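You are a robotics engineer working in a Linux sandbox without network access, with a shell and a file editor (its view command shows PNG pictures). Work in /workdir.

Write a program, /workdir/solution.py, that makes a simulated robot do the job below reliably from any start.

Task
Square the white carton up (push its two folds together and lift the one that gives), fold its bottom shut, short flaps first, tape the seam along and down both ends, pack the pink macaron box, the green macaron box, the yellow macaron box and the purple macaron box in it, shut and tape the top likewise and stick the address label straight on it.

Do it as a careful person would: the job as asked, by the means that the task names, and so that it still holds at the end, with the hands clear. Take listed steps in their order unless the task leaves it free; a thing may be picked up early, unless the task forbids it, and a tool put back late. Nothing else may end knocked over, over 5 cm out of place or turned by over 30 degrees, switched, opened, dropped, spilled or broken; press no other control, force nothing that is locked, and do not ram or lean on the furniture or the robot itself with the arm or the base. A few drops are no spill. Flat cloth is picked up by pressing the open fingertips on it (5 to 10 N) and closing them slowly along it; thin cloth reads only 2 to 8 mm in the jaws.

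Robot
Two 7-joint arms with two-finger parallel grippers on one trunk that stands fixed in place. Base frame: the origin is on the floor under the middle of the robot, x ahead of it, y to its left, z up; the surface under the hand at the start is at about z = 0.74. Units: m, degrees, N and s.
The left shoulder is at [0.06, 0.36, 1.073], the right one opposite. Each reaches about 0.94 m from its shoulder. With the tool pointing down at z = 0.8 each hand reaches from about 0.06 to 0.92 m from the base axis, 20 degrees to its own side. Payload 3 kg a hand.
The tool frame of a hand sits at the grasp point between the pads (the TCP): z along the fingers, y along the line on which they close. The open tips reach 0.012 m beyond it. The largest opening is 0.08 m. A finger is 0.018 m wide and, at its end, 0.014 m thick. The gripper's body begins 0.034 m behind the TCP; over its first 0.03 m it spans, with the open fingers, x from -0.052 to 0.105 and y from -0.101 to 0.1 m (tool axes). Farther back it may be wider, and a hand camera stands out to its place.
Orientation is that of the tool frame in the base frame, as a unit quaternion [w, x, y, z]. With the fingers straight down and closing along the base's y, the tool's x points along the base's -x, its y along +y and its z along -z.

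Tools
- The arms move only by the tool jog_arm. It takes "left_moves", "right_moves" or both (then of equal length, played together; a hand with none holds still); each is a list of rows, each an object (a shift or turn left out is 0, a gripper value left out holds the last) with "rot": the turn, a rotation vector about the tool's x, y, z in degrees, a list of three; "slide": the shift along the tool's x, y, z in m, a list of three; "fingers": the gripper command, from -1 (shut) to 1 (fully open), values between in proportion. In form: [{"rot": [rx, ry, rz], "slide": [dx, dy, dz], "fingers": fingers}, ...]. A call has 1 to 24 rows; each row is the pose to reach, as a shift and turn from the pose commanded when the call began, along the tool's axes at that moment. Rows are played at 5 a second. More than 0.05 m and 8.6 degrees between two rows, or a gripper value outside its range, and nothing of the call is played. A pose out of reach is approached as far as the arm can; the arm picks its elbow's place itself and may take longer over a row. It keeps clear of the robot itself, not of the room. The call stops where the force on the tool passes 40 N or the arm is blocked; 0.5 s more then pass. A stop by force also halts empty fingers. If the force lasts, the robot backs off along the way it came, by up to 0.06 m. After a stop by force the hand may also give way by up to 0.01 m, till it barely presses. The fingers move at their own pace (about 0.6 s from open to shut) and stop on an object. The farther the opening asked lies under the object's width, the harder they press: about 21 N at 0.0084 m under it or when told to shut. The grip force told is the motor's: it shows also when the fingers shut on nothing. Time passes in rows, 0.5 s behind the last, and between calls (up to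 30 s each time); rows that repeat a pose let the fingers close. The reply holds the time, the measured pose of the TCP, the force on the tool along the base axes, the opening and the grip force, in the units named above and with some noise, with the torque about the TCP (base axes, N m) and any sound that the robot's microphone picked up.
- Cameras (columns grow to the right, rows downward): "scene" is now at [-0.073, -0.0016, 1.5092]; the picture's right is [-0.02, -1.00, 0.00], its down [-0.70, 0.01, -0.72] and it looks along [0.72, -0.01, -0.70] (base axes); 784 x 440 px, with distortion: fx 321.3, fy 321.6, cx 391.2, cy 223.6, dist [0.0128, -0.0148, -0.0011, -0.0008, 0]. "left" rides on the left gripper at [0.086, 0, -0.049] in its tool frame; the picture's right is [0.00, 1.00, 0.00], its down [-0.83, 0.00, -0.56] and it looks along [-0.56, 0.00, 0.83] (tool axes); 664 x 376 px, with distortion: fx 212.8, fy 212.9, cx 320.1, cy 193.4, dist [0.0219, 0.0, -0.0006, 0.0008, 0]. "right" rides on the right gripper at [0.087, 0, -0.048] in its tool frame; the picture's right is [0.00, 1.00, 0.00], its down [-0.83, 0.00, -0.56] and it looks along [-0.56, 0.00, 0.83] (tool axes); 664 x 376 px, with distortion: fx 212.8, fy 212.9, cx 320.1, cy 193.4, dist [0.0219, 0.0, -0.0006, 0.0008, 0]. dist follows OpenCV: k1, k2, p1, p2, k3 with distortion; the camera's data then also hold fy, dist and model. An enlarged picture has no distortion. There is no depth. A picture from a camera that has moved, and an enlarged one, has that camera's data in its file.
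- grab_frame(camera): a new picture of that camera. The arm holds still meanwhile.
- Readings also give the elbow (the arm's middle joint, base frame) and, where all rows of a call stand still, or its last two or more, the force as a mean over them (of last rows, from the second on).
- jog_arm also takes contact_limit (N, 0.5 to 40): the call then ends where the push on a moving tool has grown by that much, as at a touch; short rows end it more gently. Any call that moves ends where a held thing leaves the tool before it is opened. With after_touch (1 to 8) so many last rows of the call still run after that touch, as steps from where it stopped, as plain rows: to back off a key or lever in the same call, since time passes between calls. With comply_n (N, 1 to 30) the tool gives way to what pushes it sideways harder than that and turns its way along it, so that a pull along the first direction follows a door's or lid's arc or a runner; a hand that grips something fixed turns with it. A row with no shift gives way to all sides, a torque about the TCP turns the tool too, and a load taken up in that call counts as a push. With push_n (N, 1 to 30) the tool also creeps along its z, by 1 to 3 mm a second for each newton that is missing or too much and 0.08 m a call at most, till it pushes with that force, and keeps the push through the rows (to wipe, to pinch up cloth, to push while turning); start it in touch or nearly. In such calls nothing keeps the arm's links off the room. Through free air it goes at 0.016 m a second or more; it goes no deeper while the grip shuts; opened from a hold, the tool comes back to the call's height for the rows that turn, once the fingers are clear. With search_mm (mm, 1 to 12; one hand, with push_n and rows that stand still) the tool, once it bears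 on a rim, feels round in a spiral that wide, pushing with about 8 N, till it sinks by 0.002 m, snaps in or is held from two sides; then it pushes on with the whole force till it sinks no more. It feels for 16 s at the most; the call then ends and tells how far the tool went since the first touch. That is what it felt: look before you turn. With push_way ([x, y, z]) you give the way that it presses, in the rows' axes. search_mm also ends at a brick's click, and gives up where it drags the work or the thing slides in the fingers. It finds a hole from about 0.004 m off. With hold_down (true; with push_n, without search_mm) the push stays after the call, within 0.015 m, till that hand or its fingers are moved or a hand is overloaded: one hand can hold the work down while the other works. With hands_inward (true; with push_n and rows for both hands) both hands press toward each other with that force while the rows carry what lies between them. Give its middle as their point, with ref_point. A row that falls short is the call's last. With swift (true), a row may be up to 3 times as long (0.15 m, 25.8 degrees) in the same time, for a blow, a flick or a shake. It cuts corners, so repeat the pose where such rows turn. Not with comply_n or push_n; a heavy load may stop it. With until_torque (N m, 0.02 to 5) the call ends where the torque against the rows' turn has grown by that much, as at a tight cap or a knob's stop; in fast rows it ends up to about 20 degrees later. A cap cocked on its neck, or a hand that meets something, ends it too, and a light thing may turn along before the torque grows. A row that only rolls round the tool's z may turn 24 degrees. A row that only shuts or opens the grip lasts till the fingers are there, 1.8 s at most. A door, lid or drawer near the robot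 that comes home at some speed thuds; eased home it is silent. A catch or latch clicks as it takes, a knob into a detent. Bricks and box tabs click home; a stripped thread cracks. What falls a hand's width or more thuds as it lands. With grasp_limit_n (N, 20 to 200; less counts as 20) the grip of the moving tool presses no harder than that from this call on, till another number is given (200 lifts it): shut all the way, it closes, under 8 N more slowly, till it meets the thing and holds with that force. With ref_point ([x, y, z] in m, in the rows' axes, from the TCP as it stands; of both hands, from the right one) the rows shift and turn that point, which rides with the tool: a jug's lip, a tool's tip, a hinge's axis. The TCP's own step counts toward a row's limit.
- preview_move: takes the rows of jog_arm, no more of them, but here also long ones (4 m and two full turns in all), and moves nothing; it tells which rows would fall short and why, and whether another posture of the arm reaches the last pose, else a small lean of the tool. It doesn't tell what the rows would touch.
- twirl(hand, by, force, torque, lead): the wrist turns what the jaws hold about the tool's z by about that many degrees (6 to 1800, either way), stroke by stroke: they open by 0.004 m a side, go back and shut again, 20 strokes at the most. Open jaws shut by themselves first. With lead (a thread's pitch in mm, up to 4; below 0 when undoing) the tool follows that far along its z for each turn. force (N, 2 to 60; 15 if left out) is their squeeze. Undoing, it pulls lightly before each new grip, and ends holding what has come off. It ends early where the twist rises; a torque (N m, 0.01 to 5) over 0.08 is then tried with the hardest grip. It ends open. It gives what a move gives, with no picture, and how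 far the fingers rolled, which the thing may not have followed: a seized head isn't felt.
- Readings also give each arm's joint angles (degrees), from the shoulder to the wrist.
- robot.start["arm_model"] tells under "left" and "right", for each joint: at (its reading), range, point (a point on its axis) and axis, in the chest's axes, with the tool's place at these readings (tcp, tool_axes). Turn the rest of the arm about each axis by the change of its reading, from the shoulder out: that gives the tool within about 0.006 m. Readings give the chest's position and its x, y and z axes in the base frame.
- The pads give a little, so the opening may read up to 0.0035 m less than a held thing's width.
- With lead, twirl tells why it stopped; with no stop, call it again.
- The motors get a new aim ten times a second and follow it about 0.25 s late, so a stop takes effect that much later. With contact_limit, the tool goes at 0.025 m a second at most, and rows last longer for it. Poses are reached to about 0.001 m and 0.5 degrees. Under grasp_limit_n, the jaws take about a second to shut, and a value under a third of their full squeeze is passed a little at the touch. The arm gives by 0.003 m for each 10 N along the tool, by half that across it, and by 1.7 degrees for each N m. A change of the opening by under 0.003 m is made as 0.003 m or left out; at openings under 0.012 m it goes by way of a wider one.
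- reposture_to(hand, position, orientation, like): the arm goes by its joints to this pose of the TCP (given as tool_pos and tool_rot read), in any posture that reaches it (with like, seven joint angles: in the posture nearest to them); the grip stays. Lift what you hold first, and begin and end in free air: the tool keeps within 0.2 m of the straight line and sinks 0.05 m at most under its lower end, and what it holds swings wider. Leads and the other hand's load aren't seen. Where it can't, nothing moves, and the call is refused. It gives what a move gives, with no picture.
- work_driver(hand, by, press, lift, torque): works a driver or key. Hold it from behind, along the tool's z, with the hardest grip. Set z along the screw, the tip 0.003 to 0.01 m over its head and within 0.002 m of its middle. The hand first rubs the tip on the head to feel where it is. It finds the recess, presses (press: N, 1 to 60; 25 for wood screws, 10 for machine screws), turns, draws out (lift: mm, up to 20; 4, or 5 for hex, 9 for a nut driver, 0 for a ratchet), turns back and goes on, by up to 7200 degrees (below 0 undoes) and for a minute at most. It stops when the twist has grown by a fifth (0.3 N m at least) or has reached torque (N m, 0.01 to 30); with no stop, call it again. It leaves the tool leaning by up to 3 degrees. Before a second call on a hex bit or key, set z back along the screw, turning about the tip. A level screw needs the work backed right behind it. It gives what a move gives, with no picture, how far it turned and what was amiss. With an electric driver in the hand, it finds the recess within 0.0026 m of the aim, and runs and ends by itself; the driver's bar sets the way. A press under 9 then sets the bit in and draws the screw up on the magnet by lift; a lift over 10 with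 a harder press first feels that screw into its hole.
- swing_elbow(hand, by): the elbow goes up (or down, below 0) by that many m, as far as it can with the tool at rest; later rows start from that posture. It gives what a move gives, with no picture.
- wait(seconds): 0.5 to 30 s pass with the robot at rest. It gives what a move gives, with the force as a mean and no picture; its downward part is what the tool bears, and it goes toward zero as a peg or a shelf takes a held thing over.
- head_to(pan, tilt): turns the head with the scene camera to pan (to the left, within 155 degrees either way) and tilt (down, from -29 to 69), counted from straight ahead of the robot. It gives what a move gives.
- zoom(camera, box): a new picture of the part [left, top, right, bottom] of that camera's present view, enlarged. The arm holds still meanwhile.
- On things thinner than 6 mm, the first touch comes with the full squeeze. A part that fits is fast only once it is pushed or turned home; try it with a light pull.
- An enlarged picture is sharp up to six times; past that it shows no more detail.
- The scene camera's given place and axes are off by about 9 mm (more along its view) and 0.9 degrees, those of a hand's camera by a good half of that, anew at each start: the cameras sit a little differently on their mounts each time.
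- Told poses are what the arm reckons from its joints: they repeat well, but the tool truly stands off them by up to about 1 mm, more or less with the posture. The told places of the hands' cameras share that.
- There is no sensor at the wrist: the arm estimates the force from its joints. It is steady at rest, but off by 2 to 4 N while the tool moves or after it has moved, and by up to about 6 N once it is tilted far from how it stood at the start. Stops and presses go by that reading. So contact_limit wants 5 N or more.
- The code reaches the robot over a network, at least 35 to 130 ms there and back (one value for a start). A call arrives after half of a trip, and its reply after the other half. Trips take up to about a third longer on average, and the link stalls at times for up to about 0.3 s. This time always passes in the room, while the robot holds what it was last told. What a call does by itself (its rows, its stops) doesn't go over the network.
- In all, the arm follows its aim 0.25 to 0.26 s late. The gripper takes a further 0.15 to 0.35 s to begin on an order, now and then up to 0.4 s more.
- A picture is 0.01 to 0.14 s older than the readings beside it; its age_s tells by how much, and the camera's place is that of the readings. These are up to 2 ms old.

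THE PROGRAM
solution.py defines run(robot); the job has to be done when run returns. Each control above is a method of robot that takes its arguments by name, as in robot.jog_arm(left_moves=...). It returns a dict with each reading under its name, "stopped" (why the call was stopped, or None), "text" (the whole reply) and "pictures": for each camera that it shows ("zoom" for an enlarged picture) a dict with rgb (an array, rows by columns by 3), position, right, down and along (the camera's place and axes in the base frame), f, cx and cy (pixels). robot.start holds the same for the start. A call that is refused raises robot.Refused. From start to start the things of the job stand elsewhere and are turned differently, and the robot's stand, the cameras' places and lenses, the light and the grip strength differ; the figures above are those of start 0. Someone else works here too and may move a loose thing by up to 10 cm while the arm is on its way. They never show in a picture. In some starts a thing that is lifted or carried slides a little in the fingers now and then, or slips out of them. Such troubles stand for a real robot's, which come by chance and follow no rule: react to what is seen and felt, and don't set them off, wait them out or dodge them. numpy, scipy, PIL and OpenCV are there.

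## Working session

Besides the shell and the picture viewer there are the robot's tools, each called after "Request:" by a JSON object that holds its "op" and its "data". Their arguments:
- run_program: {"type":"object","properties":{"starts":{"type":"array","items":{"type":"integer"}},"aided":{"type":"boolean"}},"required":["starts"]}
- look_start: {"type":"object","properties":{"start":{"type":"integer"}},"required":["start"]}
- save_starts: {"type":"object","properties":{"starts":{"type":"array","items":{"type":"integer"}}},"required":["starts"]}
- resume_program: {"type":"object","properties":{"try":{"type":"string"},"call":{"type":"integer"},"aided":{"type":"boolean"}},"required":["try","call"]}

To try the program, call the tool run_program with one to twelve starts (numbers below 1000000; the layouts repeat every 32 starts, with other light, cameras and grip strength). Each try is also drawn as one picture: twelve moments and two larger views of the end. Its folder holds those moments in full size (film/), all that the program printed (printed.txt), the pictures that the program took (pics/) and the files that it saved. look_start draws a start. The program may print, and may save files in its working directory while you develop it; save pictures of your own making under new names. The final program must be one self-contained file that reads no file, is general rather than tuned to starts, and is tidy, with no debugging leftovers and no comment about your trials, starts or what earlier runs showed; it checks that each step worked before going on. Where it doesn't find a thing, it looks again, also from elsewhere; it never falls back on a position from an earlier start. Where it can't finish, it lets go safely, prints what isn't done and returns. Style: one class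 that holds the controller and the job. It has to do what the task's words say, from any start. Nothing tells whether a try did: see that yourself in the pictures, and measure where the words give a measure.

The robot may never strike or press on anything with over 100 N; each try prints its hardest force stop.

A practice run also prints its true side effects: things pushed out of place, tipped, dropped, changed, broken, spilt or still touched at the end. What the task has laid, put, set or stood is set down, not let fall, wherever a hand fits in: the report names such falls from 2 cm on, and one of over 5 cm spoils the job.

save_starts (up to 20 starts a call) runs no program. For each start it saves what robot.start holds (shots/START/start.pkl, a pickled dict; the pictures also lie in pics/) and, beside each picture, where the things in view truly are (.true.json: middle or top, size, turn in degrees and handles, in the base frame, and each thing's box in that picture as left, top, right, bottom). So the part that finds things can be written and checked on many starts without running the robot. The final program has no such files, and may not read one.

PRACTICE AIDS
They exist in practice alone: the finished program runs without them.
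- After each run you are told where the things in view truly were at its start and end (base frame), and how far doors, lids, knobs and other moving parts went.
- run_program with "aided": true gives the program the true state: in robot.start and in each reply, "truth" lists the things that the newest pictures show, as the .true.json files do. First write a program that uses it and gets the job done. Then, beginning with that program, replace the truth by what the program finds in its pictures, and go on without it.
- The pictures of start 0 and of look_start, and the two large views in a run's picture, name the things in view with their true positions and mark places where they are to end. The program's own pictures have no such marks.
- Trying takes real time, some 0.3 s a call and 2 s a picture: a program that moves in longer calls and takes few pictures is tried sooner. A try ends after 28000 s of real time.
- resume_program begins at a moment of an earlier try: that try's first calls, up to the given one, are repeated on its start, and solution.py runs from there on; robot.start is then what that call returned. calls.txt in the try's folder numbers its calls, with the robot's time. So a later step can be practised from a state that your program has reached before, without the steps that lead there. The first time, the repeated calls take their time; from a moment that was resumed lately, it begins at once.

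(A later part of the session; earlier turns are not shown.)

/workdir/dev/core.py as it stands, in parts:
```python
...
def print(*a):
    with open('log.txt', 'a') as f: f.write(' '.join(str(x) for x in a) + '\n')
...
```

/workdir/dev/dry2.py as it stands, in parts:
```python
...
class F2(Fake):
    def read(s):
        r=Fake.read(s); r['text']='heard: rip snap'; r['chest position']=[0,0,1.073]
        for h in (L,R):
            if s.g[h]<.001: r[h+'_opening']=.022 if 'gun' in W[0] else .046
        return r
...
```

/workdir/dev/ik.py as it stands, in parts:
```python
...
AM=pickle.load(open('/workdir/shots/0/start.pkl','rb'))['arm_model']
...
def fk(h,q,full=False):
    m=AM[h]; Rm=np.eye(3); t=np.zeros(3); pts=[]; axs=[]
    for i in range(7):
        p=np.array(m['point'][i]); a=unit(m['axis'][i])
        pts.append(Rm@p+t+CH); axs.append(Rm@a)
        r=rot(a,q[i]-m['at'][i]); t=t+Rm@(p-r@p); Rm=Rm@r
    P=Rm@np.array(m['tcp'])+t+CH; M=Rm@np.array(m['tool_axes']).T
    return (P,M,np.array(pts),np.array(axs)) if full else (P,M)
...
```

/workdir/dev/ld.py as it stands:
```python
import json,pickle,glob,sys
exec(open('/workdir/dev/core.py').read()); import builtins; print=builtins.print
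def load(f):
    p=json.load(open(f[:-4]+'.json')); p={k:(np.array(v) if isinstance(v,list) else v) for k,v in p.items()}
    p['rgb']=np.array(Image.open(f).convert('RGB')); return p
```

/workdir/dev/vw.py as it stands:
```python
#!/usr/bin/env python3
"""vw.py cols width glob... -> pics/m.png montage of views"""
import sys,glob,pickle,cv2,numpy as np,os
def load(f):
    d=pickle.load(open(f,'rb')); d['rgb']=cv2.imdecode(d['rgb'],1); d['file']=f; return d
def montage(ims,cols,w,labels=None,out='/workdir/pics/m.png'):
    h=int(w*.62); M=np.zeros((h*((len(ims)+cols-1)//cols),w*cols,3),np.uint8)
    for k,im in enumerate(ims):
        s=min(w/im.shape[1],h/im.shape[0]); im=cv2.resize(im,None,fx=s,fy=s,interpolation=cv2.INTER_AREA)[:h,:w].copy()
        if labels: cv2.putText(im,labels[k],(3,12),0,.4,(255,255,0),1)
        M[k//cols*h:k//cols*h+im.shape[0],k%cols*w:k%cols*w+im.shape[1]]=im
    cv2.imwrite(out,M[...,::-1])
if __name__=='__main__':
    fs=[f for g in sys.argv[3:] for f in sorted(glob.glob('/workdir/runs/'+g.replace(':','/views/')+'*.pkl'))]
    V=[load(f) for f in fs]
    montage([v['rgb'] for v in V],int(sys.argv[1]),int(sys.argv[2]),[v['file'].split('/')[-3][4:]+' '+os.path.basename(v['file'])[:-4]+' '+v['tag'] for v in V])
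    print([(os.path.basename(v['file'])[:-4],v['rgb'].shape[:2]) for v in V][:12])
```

View /workdir/pics/m.png

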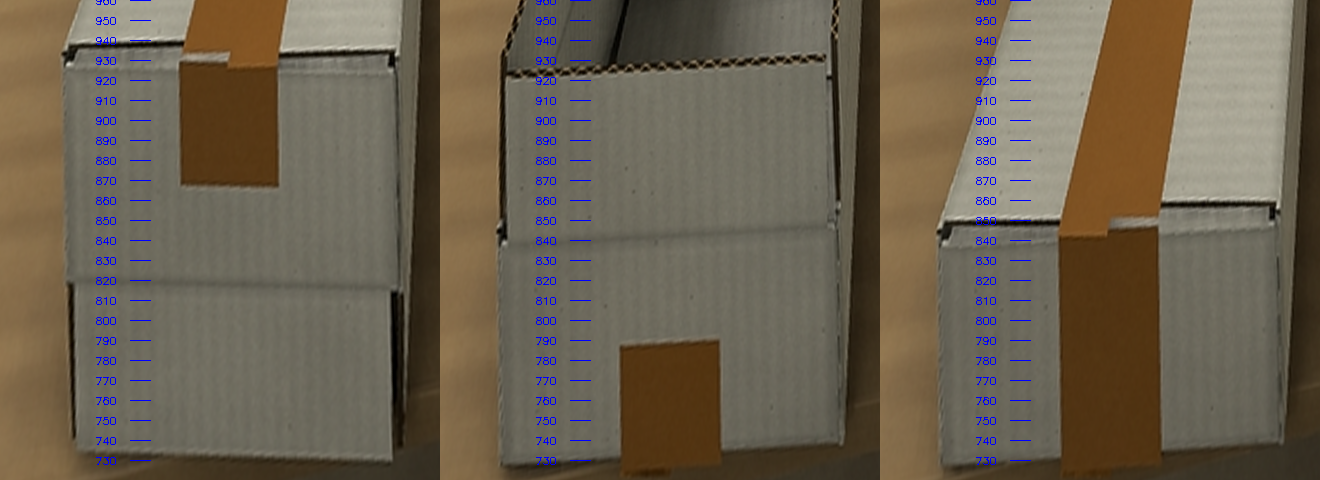

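```bash
cd /workdir/runs; for s in 0 13 4; do echo $s; sed -n '/stage 2/,$p' 026_start$s/log.txt | grep -E 'take_gun:512|tape_seam:56[58]|let_go|tape_seam:57[01]' | cut -d'|' -f1| cut -c1-170 | head -9; done; ls 026_start4/film 026_start0/views | tr '\n' ' '; cd ../dev; ./vw.py 2 640 026_start0:09[78] 026_start13:09[78] 026_start1:09[56]
```

```text
0
#94 t156 take_gun:512<tape_seam:564 l F[0 2 8] R[636 -252 803] F[1 1 -3] o22 T[-0.1 0.4 -0.3] gun[-1 1 0] 
#95 t161 tape_seam:565<<module>:74 l F[-1 2 9] R[779 -115 1166] F[0 3 -5] o22 T[0.5 -0.1 -0.2] gun[0 1 12] 
#96 t162 tape_seam:565<<module>:74 l F[2 2 8] R[801 -42 1156] F[-1 3 -4] o22 T[0.6 -0. -0.2] gun[0 1 12] 
#99 t164 tape_seam:568<<module>:74 l F[0 3 8] R[802 -43 1044] F[-1 3 -5] o22 T[0.6 0.2 -0.1] gun[0 0 12] 
#100 t166 roll_tape:556<tape_seam:570 l F[0 3 8] R[781 -37 1044] F[2 3 -5] o22 T[0.6 -0.6 -0.2] gun[0 1 12] 
#101 t168 roll_tape:556<tape_seam:571 l F[-1 3 8] R[780 -37 1086] F[2 2 -5] o22 T[0.4 -0.4 -0.3] gun[0 1 12] 
#102 t171 roll_tape:556<tape_seam:570 l F[-1 3 8] R[778 -36 1044] F[2 2 -3] o22 T[0.3 -0.5 -0.2] gun[0 1 12] 
#103 t172 roll_tape:556<tape_seam:571 l F[-1 3 9] R[777 -36 1086] F[1 2 -5] o22 T[0.4 -0.4 -0.5] gun[0 2 12] 
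#104 t175 roll_tape:556<tape_seam:570 l F[-1 3 8] R[776 -36 1044] F[4 2 -3] o22 T[0.4 -0.6 -0.3] gun[0 2 12] 
13
#94 t158 take_gun:512<tape_seam:564 l F[0 0 9] R[674 -269 804] F[1 0 -4] o22 T[-0. 0.4 0. ] gun[-1 1 0] 
#95 t163 tape_seam:565<<module>:74 l F[0 -1 6] R[779 -114 1166] F[5 -2 -5] o22 T[0.2 -0. 0.6] gun[-1 0 5] 
#96 t164 tape_seam:565<<module>:74 l F[-2 -1 8] R[801 -42 1156] F[4 0 -4] o22 T[0.1 0. 0.6] gun[-1 0 5] 
#99 t166 tape_seam:568<<module>:74 l F[-2 -1 7] R[800 -42 1045] F[4 0 -5] o22 T[0.1 -0. 0.5] gun[-1 0 5] 
#100 t168 roll_tape:556<tape_seam:570 l F[-2 0 7] R[780 -36 1044] F[9 -2 -5] o22 T[0.1 -0.6 0.5] gun[-1 0 5] 
#101 t170 roll_tape:556<tape_seam:571 l F[-2 0 7] R[780 -36 1086] F[9 -2 -6] o22 T[-0. -0.5 0.7] gun[-1 0 5] 
#102 t173 roll_tape:556<tape_seam:570 l F[-2 0 7] R[778 -36 1045] F[9 -1 -3] o22 T[-0.2 -0.6 0.6] gun[-1 1 5] heard: rip 
#103 t175 roll_tape:556<tape_seam:571 l F[-2 0 8] R[778 -36 1087] F[8 -3 -5] o22 T[-0.1 -0.5 0.6] gun[-1 1 5] 
#104 t177 roll_tape:556<tape_seam:570 l F[-3 0 8] R[775 -35 1045] F[8 -1 -4] o23 T[-0.2 -0.6 0.3] gun[-1 2 5] heard: rip 
4
#92 t159 take_gun:512<tape_seam:564 l F[-1 -1 10] R[707 -216 803] F[0 0 -5] o22 T[-0. 0.2 0. ] gun[1 1 1] 
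#93 t164 tape_seam:565<<module>:74 l F[-2 0 7] R[753 -186 1152] F[-2 0 -3] o22 T[-0.1 0.4 -0.2] gun[2 0 4] STOP stopped in row 21 (right hand): the arm was blocked; the c
#94 t166 let_go:825<<module>:74 l F[-2 0 7] R[753 -186 1252] F[-1 0 -4] o22 T[-0. 0.4 -0.2] gun[2 0 5] 
#95 t171 return_gun:533<let_go:826 l F[-2 -1 8] R[707 -218 788] F[1 1 -3] o22 T[0. 0.4 0. ] gun[1 1 3] 
#96 t172 return_gun:534<let_go:826 l F[-2 -1 7] R[707 -218 769] F[1 -1 0] o22 T[0.1 -0.3 0.3] gun[1 1 2] 
#97 t174 return_gun:535<let_go:826 l F[-1 -1 7] R[707 -218 767] F[1 -1 1] o60 T[0.2 0. 0.1] gun[1 1 -1] 
#98 t175 return_gun:537<let_go:826 l F[-1 0 6] R[707 -218 868] F[2 -1 0] o60 
#99 t179 park:208<let_go:827 L[540 279 1127] F[2 -2 -1] o80 R[540 -280 1130] F[1 1 0] o80 
#100 t180 park:214<let_go:827 reposture_to R[540 -279 1130] F[0 -1 0] o80 
026_start0/views: 004_scene.pkl 005_scene.pkl 006_scene.pkl 007_scene.pkl 008_left.pkl 009_right.pkl 011_left.pkl 012_right.pkl 014_left.pkl 015_right.pkl 019_left.pkl 020_right.pkl 026_scene.pkl 027_scene.pkl 028_scene.pkl 029_left.pkl 030_right.pkl 032_left.pkl 033_right.pkl 046_scene.pkl 047_left.pkl 048_right.pkl 067_scene.pkl 068_left.pkl 069_right.pkl 083_scene.pkl 084_left.pkl 085_right.pkl 088_right.pkl 090_right.pkl 097_right.pkl 098_scene.pkl  026_start4/film: 00_0s.png 01_11s.png 02_31s.png 03_49s.png 04_60s.png 05_71s.png 06_98s.png 07_110s.png 08_123s.png 09_138s.png 10_166s.png 11_180s.png [('097_right', (377, 664)), ('098_scene', (443, 784)), ('097_right', (377, 664)), ('098_scene', (443, 784)), ('095_right', (377, 664)), ('096_scene', (443, 784))]
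```

View /workdir/pics/m.png

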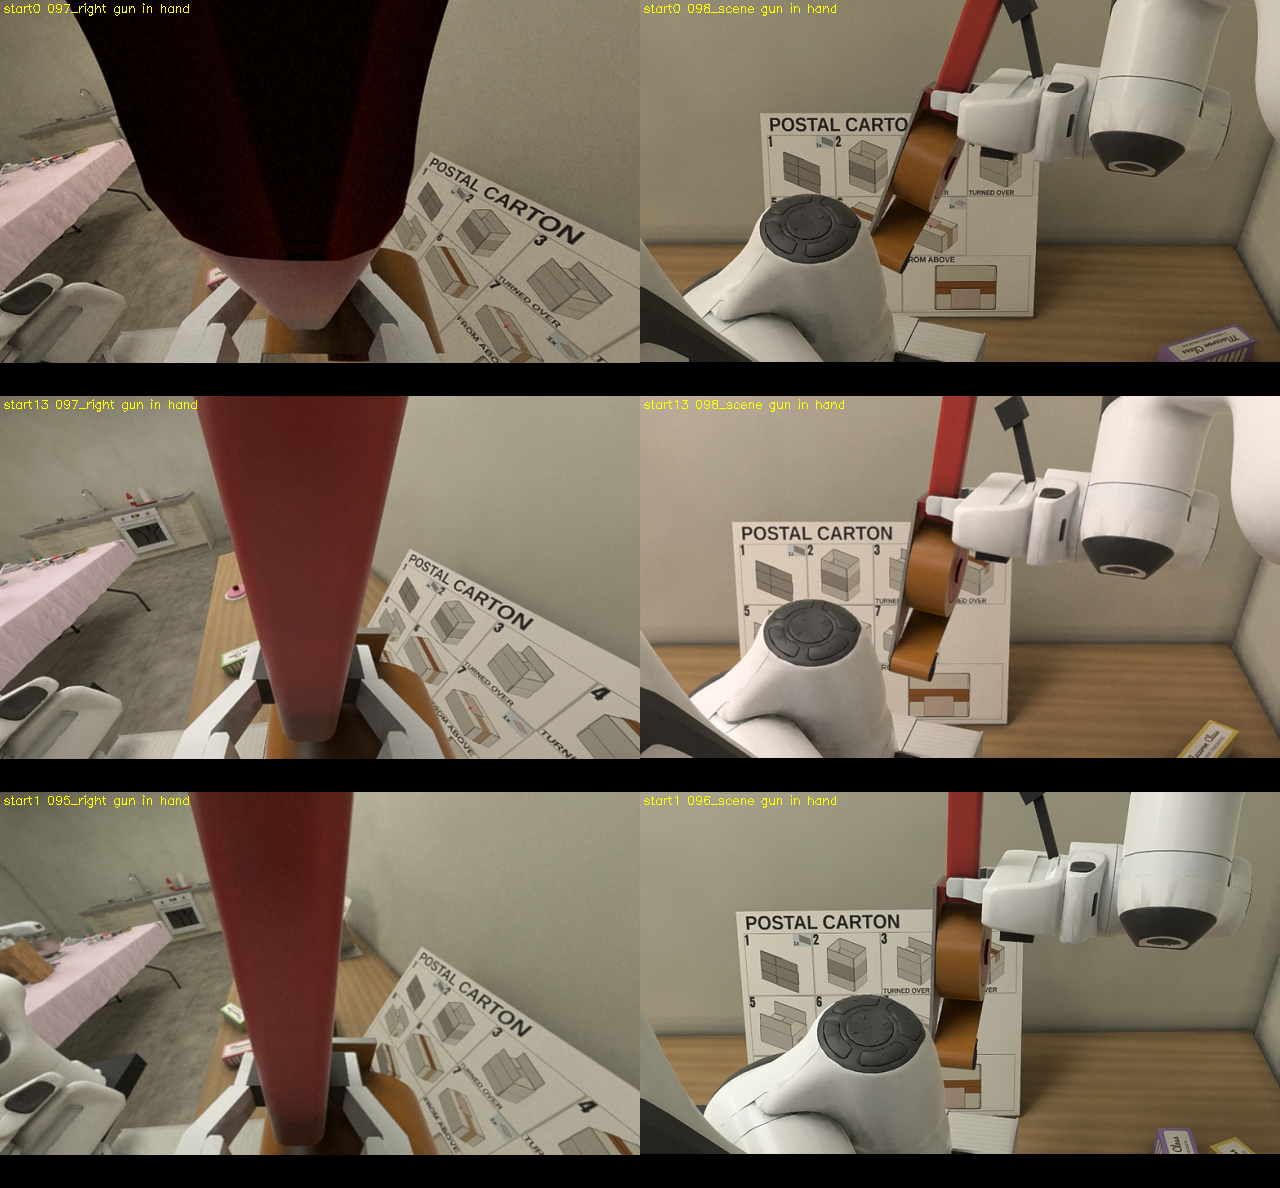

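```bash
cd /workdir/runs; grep -h gripper_force 026_start4/stops.txt; grep -rhoE 'g[0-9]+(\.[0-9])?\b' 011_start*/log.txt | sort | uniq -c | sort -k1nr | head -5; for d in 011_start*; do echo $d; grep -E ' o(0\.0)?2[0-9]' $d/log.txt | head -2 | cut -c1-200; done; grep -n "def log\|gripper_force" ../dev/core.py; grep -c . 026_start0/calls.txt; grep -E '^#8[0-9]|=== stage' 026_start0/log.txt | cut -c1-100
```

```text
left_gripper_force: 0.0
right_gripper_force: 26.7
011_start108
down #5 t=10/16 L p[0.524  0.2651 0.7543] F[ 0.5 -1.   1.5] o0.0254 R p[ 0.5087 -0.162   0.7544] F[-0.4  0.   0.6] o0.0250 
arc #7 t=15/28 L p[0.5236 0.236  0.8555] F[ 1.3 12.8  4.9] o0.0254 R p[ 0.5091 -0.1502  0.7522] F[  0.4 -14.9  -0.3] o0.0247 
011_start12
grip #6 t=12/20 L p[0.5597 0.1696 0.7614] F[-3.2 -2.5  7.5] o0.0000 R p[ 0.5667 -0.2619  0.7681] F[0.5 1.2 1.3] o0.0219 
lift #8 t=15/31 L p[0.5598 0.1696 0.7614] F[-3.1 -2.5  7.2] o0.0000 R p[ 0.5673 -0.2625  0.8677] F[ 2.   0.9 -4.6] o0.0219 
011_start140
down #5 t=10/16 L p[0.5233 0.2661 0.754 ] F[-0.9 -0.5  1.7] o0.0245 R p[ 0.5089 -0.1631  0.7544] F[-1.5 -0.6  1.3] o0.0254 
arc #7 t=16/29 L p[0.5232 0.2363 0.8559] F[ 0.7 11.4  3.6] o0.0245 R p[ 0.51   -0.1492  0.7524] F[ -0.7 -15.9   2.1] o0.0253 
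011_start44
grip #7 t=16/27 L p[0.5609 0.1694 0.7617] F[-0.5  0.   7.7] o0.0000 R p[ 0.5575 -0.2618  0.7695] F[-1.2  0.1  7.5] o0.0218 
lift #9 t=20/38 L p[0.561  0.1694 0.7617] F[-1.5  0.4  8.6] o0.0000 R p[ 0.5576 -0.2618  0.8682] F[ 0.4 -0.5 -2.2] o0.0218 
011_start76
down #5 t=10/16 L p[0.5237 0.2657 0.754 ] F[1.1 1.7 0.2] o0.0252 R p[ 0.5092 -0.1629  0.7542] F[ 1.4  1.4 -0.7] o0.0249 
arc #7 t=15/28 L p[0.5234 0.2348 0.8557] F[ 2.3 11.1  3.6] o0.0252 R p[ 0.509  -0.1501  0.7529] F[ -1.8 -14.8   7.6] o0.0246 
111
=== stage 0 after call 0 t=0 wall=0
=== stage 1 after call 48 t=65 wall=155
#80 t138 shut_long_flaps:480<fold_bottom:489 L[612 72 1032] F[1 0 1] o70 R[580 -33 1031] F[1 0 0] o7
#81 t140 park:208<shut_long_flaps:482 L[540 280 1130] F[1 2 0] o80 R[540 -280 1131] F[1 2 1] o80 | b
#82 t141 park:214<shut_long_flaps:482 reposture_to L[540 280 1130] F[0 1 1] o80 | bbf53 bw92 fbf52 i
=== stage 2 after call 85 t=141 wall=328
#86 t145 hold_seam:542<tape_seam:562 L[525 42 1001] F[0 1 -1] o50 | bbf53 bw92 fbf52 in[600  19 926]
#87 t147 hold_seam:544<tape_seam:562 L[526 41 949] F[1 2 9] o49 | bbf90 bw92 fbf90 in[599  18 926] y
#89 t151 take_gun:501<tape_seam:564 l F[1 1 8] R[636 -252 879] F[0 0 1] o60 | bbf90 bw92 fbf90 in[59
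```

View /workdir/runs/026_start4/film/10_166s.png

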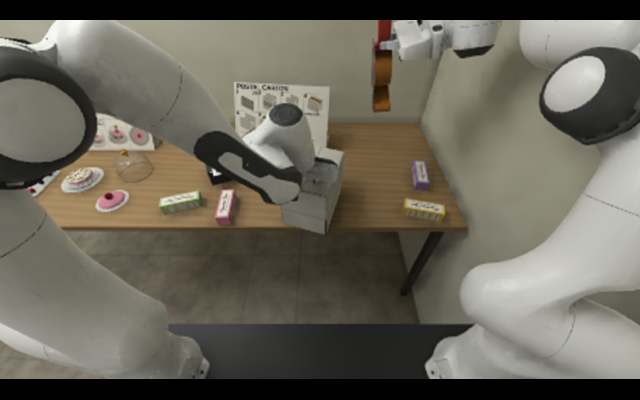

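```bash
cd /workdir/dev; cat dry2.py ik.py dryall.sh
```

```text
"""offline kinematic dry run of the whole job: python3 dry2.py layout [-v]"""
import sys,tempfile
NO=int(sys.argv[1]); exec(open('/workdir/dev/dry.py').read().split("if __name__")[0])
import importlib.util
sp=importlib.util.spec_from_file_location('sol','/workdir/solution.py'); S=importlib.util.module_from_spec(sp); sp.loader.exec_module(S)
os.chdir(tempfile.mkdtemp('_start%d'%NO))
T={}
for c in ('scene','left','right'): T.update({x['name']:x for x in json.load(open(f'/workdir/shots/{NO}/pics/000_{c}.true.json'))['things']})
T.setdefault('purple macaron box',{'centre':[.85,-.03,.76],'yaw':-86})
st=pickle.load(open(f'/workdir/shots/{NO}/start.pkl','rb'))
class F2(Fake):
    def read(s):
        r=Fake.read(s); r['text']='heard: rip snap'; r['chest position']=[0,0,1.073]
        for h in (L,R):
            if s.g[h]<.001: r[h+'_opening']=.022 if 'gun' in W[0] else .046
        return r
W=['']
class Dry(S.Aided):
    def call(s,control,**k):
        s.n+=1; W[0]=s.where(); s.robot.n=s.n-1
        import io,contextlib; b=io.StringIO()
        with contextlib.redirect_stdout(b): rep=S.Packer.call(s,control,**k)
        if b.getvalue(): builtins.print(s.stage,W[0],b.getvalue().strip())
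        return rep
    def picture(s,*a): pass
    def survey(s):
        s.table_edge=S.EDGES[NO]+.02; s.table_back=S.BACKS[NO]
        if not s.things: s.things={n:s.true_thing(n) for n in [*S.NAMES,'flat']}
    def has_moved(s,*a): return False
    def find_carton(s,*a): return True
    def find_thing(s,n): pass
    def packing_place(s):
        p=super().packing_place(); builtins.print('packing place',p,[float(round(s.room_to_grip(*s.things[n],p),3)) for n in s.unpacked],round(S.rectangle_gap(s.clutter(),p,8,(.117,.082)),3)); return p
    def bring_box_near(s,n,p): super().bring_box_near(n,p); builtins.print('relocated',n,s.things[n])
    def holds_label(s): return True
    def plan_slide(s):
        w=super().plan_slide(); cl=s.clutter()
        (lambda *a:0)('slide',s.things['flat'],'->',w[-1],'gap %.3f room %.3f'%(min(S.rectangle_gap(cl,*p,(.1373,.195)) for p in w),S.rectangle_gap(cl,*w[-1],(.045,.195)))); return w
f=F2({h:np.array(st[h+'_joint angles'],float) for h in (L,R)}); f.start['truth']=list(T.values())
Dry(f).run(); builtins.print('sim time',round(f.t))
exec(open('/workdir/dev/ld.py').read())
AM=pickle.load(open('/workdir/shots/0/start.pkl','rb'))['arm_model']
CH=A(0,0,1.073)
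def fk(h,q,full=False):
    m=AM[h]; Rm=np.eye(3); t=np.zeros(3); pts=[]; axs=[]
    for i in range(7):
        p=np.array(m['point'][i]); a=unit(m['axis'][i])
        pts.append(Rm@p+t+CH); axs.append(Rm@a)
        r=rot(a,q[i]-m['at'][i]); t=t+Rm@(p-r@p); Rm=Rm@r
    P=Rm@np.array(m['tcp'])+t+CH; M=Rm@np.array(m['tool_axes']).T
    return (P,M,np.array(pts),np.array(axs)) if full else (P,M)
def ik(h,p,M,q,it=60,pull=None):
    lo,hi=np.array(AM[h]['range']).T; q=np.array(q,float)
    for k in range(it):
        P,Mc,pts,axs=fk(h,q,True)
        e=np.r_[p-P,.3*Rot.from_matrix(M@Mc.T).as_rotvec()]
        J=np.vstack([np.cross(axs,P-pts).T,.3*axs.T])
        Ji=J.T@np.linalg.inv(J@J.T+1e-4*np.eye(6))
        g=np.radians(np.maximum(0,lo+20-q)-np.maximum(0,q-hi+20))*.3
        dq=Ji@e+(np.eye(7)-Ji@J)@g*(k<it-8)
        dq*=min(1,.2/max(1e-9,abs(dq).max()))
        q=np.clip(q+np.degrees(dq),lo,hi)
    P,Mc,pts,axs=fk(h,q,True)
    return q,np.linalg.norm(p-P),np.degrees(Rot.from_matrix(M@Mc.T).magnitude()),pts
HOME={L:[-5,-20,0,140,0,55,-5],R:[5,-20,0,140,0,55,5]}
def track(h,poses,q=None,n=8,tag=''):
    q=HOME[h] if q is None else q; p0,M0=fk(h,q)
    for p,M in poses:
        rv=Rot.from_matrix(M0.T@M).as_rotvec(); worst=0
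        for k in range(1,n+1):
            q,e,ea,pts=ik(h,p0+(p-p0)*k/n,M0@Rot.from_rotvec(rv*k/n).as_matrix(),q,it=25); worst=max(worst,e+ea/200)
        print(tag,h[0],'q',np.round(q),'err %.3f %.1f worst %.3f'%(e,ea,worst),'elb',np.round(pts[3],2),'wr',np.round(pts[5],2)); p0,M0=p,M
    return q
#!/bin/bash
cd /workdir/dev; echo $@ | tr ' ' '\n' | xargs -P2 -I{} sh -c 'python3 dry2.py {} > /tmp/dry{}.txt 2>&1'; for n in $@; do echo == $n; grep -v repost /tmp/dry$n.txt | grep -v "^The carton\|^sim time\|^packing"| uniq | cut -c1-200|head -6; done
```

```bash
cd /workdir/dev; cat dry.py | cut -c1-220; python3 -c "
exec(open('ik.py').read())
print(np.round(AM['right']['range']))
q=[-30.6, 32.4, 38.4, 89.0, 66.0, 71.6, 65.6]
P,M,pts,ax=fk('right',q,True); print(P,pts.round(3))"; python3 dry2.py 4 -v | grep -E '^2 ' | cut -c1-220 | head -40
```

```text
"""offline dry run: python3 dry.py file.py  -> reach errors and arm-arm clearance for each call"""
import sys
exec(open('/workdir/dev/ik.py').read())
def spheres(h,q,g):
    P,M,pts,axs=fk(h,q,True)
    S=[(0,s*(g/2+.008),.003,.011) for s in (1,-1)]+[(0,s*(g/2+.014),-.02,.013) for s in (1,-1)]
    S+=[(0,y,z,.027) for y in (-.078,-.04,0,.04,.078) for z in (-.055,-.085)]
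    S+=[(-.036,0,-.055,.021),(-.036,0,-.072,.021),(.091,0,-.063,.024),(.05,0,-.08,.012)]
    S+=[(0,0,z,.046) for z in (-.135,-.17,-.21,-.235)]+[(0,s*.07,-.13,.025) for s in (1,-1)]
    S=np.array(S); out=[np.c_[P+S[:,:3]@M.T,S[:,3]]]
    W=pts[5]+axs[5]*((P-pts[5])@axs[5]); E=pts[3]+axs[3]*((W-pts[3])@axs[3])
    out.append([np.r_[W+axs[5]*d,.055] for d in (-.04,0,.04)])
    out.append([np.r_[W+(E-W)*t,.065] for t in (.2,.4,.6,.8,1)])
    return np.vstack(out)
class Fake:
    class Refused(Exception): pass
    def __init__(s,q=None):
        s.q=q or {h:np.array(HOME[h],float) for h in (L,R)}; s.g={L:.08,R:.08}; s.t=0; s.n=0
        s.start=pickle.load(open('/workdir/shots/12/start.pkl','rb')); s.start.update(s.read())
        d=json.load(open('/workdir/shots/12/pics/000_scene.true.json')); s.start['truth']=[d[k] for k in d if isinstance(d[k],list)][0]
    def read(s):
        r={'time':s.t,'stopped':None,'text':'','pictures':{**s.start['pictures'],'zoom':s.start['pictures']['scene']}}
        for h in (L,R):
            P,M=fk(h,s.q[h]); x=Rot.from_matrix(M).as_quat()
            r.update({h+'_tool_pos':P,h+'_tool_rot':[x[3],*x[:3]],h+'_contact_force':[0,0,0],h+'_torque':[0,0,0],h+'_opening':s.g[h],h+'_gripper_force':0,h+'_joint angles':np.round(s.q[h],1)})
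        return r
    def jog_arm(s,left_moves=None,right_moves=None,**k):
        mv={h:m for h,m in ((L,left_moves),(R,right_moves)) if m}; p0={h:fk(h,s.q[h]) for h in mv}
        worst={h:0 for h in mv}; clear=(9,); low={L:9,R:9}; lim={h:(99,0) for h in mv}; s.n+=1
        for i in range(len(next(iter(mv.values())))):
            for h in mv:
                row=mv[h][i]; p,M=p0[h]
                s.q[h],e,ea,_=ik(h,p+M@row['slide'],M@Rot.from_rotvec(np.radians(row['rot'])).as_matrix(),s.q[h],it=14)
                worst[h]=max(worst[h],e+ea/200)
                lo,hi=np.array(AM[h]['range']).T; m=np.minimum(s.q[h]-lo,hi-s.q[h]); lim[h]=min(lim[h],(round(m.min()),int(m.argmin())+1))
                if 'fingers' in row: s.g[h]=(row['fingers']+1)*.04
            a,b=spheres(L,s.q[L],s.g[L]),spheres(R,s.q[R],s.g[R])
            D=np.linalg.norm(a[:,None,:3]-b[None,:,:3],axis=2)-a[:,None,3]-b[None,:,3]
            clear=min(clear,(round(float(D.min()),3),i,*[int(x) for x in np.unravel_index(D.argmin(),D.shape)]))
            for h,x in ((L,a),(R,b)): low[h]=min(low[h],round(float((x[4:,2]-x[4:,3]).min()),3))
            s.t+=.2
        s.t+=.6
        bad=clear[0]<.012 or max(worst.values())>.003 or min(lim.values())[0]<6
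        if bad or '-v' in sys.argv: builtins.print('   %s call %d clear %s'%('!!' if bad else '  ',s.n,clear),' '.join('%s err %.3f lim %s low %.3f q%s'%(h[0],worst[h],lim[h],low[h],np.round(s.q[h]).astype(int)) for h in
        return s.read()
    def reposture_to(s,hand,position,orientation,like=None):
        o=orientation; s.q[hand],e,ea,_=ik(hand,np.array(position),Rot.from_quat([*o[1:],o[0]]).as_matrix(),like or HOME[hand],it=100)
        builtins.print('   repost',hand,round(e,3),round(ea,1),np.round(s.q[hand])); return s.read()
    def __getattr__(s,n): return lambda **k: s.read()
if __name__=='__main__':
    import tempfile
    src=''.join(open(f).read() for f in sys.argv[1:] if f.endswith('.py')); os.chdir(tempfile.mkdtemp('_start%s'%os.environ.get('S',12)))
    Bot.ct=lambda s,tag='':None; Bot.st=lambda s,tag='':builtins.print(tag,'#%d'%s.r.n); Bot.snap=lambda s,*a,**k:s.r.start['pictures']['scene']
    exec(src); f=Fake(); run(f); builtins.print('sim time',round(f.t))
[[-164.  164.]
 [ -99.   99.]
 [-164.  164.]
 [   6.  174.]
 [-164.  164.]
 [ -33.  179.]
 [-209.  119.]]
[ 0.7531 -0.1857  1.1523] [[ 0.06  -0.36   1.073]
 [ 0.06  -0.36   1.073]
 [ 0.206 -0.446  1.34 ]
 [ 0.279 -0.43   1.305]
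 [ 0.659 -0.378  1.22 ]
 [ 0.659 -0.378  1.22 ]
 [ 0.747 -0.284  1.169]]
2 hold_seam:542<tape_seam:562 call 55 clear (0.199, 9, 5, 14) l err 0.000 lim (39, 4) low 1.004 q[  7   1  28 135 -15  26  31]
2 hold_seam:544<tape_seam:562 call 56 clear (0.218, 0, 5, 14) l err 0.000 lim (38, 4) low 0.948 q[  8   8  25 136 -28  19  41]
2 take_gun:501<tape_seam:564 call 57 clear (0.148, 16, 5, 26) r err 0.000 lim (50, 4) low 0.906 q[  9  33   4 101  -3  46  18]
2 take_gun:506<tape_seam:564 call 58 clear (0.134, 1, 4, 26) r err 0.000 lim (59, 2) low 0.841 q[  9  40   4 100  -4  40  18]
2 take_gun:507<tape_seam:564 call 59 clear (0.133, 0, 4, 26) r err 0.000 lim (54, 2) low 0.796 q[ 9 45  4 99 -4 36 18]
2 take_gun:508<tape_seam:564 call 60 clear (0.134, 0, 4, 26) r err 0.000 lim (54, 2) low 0.796 q[ 9 45  4 99 -4 36 18]
2 take_gun:512<tape_seam:564 call 61 clear (0.133, 0, 4, 26) r err 0.000 lim (55, 2) low 0.805 q[  9  41   4 100  -4  39  18]
2 tape_seam:565<<module>:40 call 62 clear (0.14, 0, 4, 26) r err 0.000 lim (50, 7) low 0.875 q[-9 28 20 91 95 63 69]
2 tape_seam:565<<module>:40 call 63 clear (0.207, 1, 15, 4) r err 0.000 lim (49, 7) low 1.100 q[-2 35 21 82 95 56 70]
2 tape_seam:568<<module>:40 call 64 clear (0.162, 5, 14, 4) r err 0.000 lim (51, 7) low 0.988 q[-2 44 21 83 97 58 59]
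2 roll_tape:556<tape_seam:570 call 65 clear (0.141, 5, 14, 4) r err 0.000 lim (56, 2) low 0.988 q[-3 40 22 89 99 58 56]
2 roll_tape:556<tape_seam:571 call 66 clear (0.143, 0, 14, 4) r err 0.000 lim (59, 2) low 0.995 q[-3 37 22 89 99 57 60]
2 roll_tape:556<tape_seam:577 call 67 clear (0.058, 23, 18, 4) r err 0.000 lim (53, 5) low 1.036 q[ -4  16  27 113 111  56  43]
2 hold_beside_seam:548<tape_seam:578 call 68 clear (0.042, 1, 15, 4) l err 0.000 lim (38, 4) low 0.929 q[   0   22   20  111   41   55 -115]
2 hold_beside_seam:551<tape_seam:578 call 69 clear (0.097, 0, 15, 1) l err 0.000 lim (63, 4) low 0.911 q[   0   24   20  111   42   53 -116]
2 roll_tape:556<tape_seam:579 call 70 clear (0.068, 14, 24, 1) r err 0.000 lim (31, 5) low 1.068 q[  1  -8  34 139 133  57  20]
2 roll_tape:556<tape_seam:579 call 71 clear (0.082, 0, 24, 0) r err 0.000 lim (29, 5) low 1.072 q[  2 -10  35 140 135  56  18]
2 roll_tape:556<tape_seam:580 call 72 clear (0.088, 0, 24, 0) r err 0.000 lim (9, 5) low 0.973 q[  8 -13  45 152 155  59 -31]
2 roll_tape:556<tape_seam:584 call 73 clear (0.148, 0, 27, 12) r err 0.000 lim (9, 5) low 0.962 q[  9 -10  43 152 154  60 -33]
2 roll_tape:556<tape_seam:585 call 74 clear (0.149, 0, 27, 12) r err 0.000 lim (10, 5) low 0.912 q[  9   0  41 152 154  64 -43]
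2 roll_tape:556<cut_tape:600 call 75 clear (0.142, 3, 4, 0) r err 0.000 lim (11, 5) low 0.918 q[  8  -2  40 150 151  63 -31]
2 tape_seam:590<<module>:40 call 76 clear (0.098, 7, 27, 0) r err 0.000 lim (11, 5) low 0.955 q[ 12 -19  33 144 140  52  19]
2 tape_seam:591<<module>:40 call 77 clear (0.112, 0, 27, 0) r err 0.000 lim (30, 4) low 1.108 q[  1 -11  15 135 111  66  52]
2 return_gun:533<tape_seam:592 call 78 clear (0.172, 19, 0, 13) r err 0.000 lim (42, 4) low 0.816 q[  8  43   4 100  -5  38  18]
2 return_gun:534<tape_seam:592 call 79 clear (0.184, 0, 0, 22) r err 0.000 lim (54, 2) low 0.795 q[ 9 45  4 99 -5 36 19]
2 return_gun:535<tape_seam:592 call 80 clear (0.186, 0, 0, 22) r err 0.000 lim (54, 2) low 0.795 q[ 9 45  4 99 -5 36 19]
2 return_gun:537<tape_seam:592 call 81 clear (0.172, 2, 0, 13) r err 0.000 lim (58, 2) low 0.828 q[  8  34   5 101  -4  45  18]
2 tape_seam:593<<module>:40 call 82 clear (0.199, 0, 0, 13) l err 0.000 lim (64, 4) low 0.941 q[  -4   18   17  109   39   63 -115]
2 park:208<tape_seam:594 call 83 clear (0.225, 1, 0, 13) l err 0.000 lim (49, 4) low 0.982 q[ -9 -14  13 125  14  68 -91] r err 0.000 lim (49, 4) low 0.934 q[  0 -13   5 125  12  68 -89]
```

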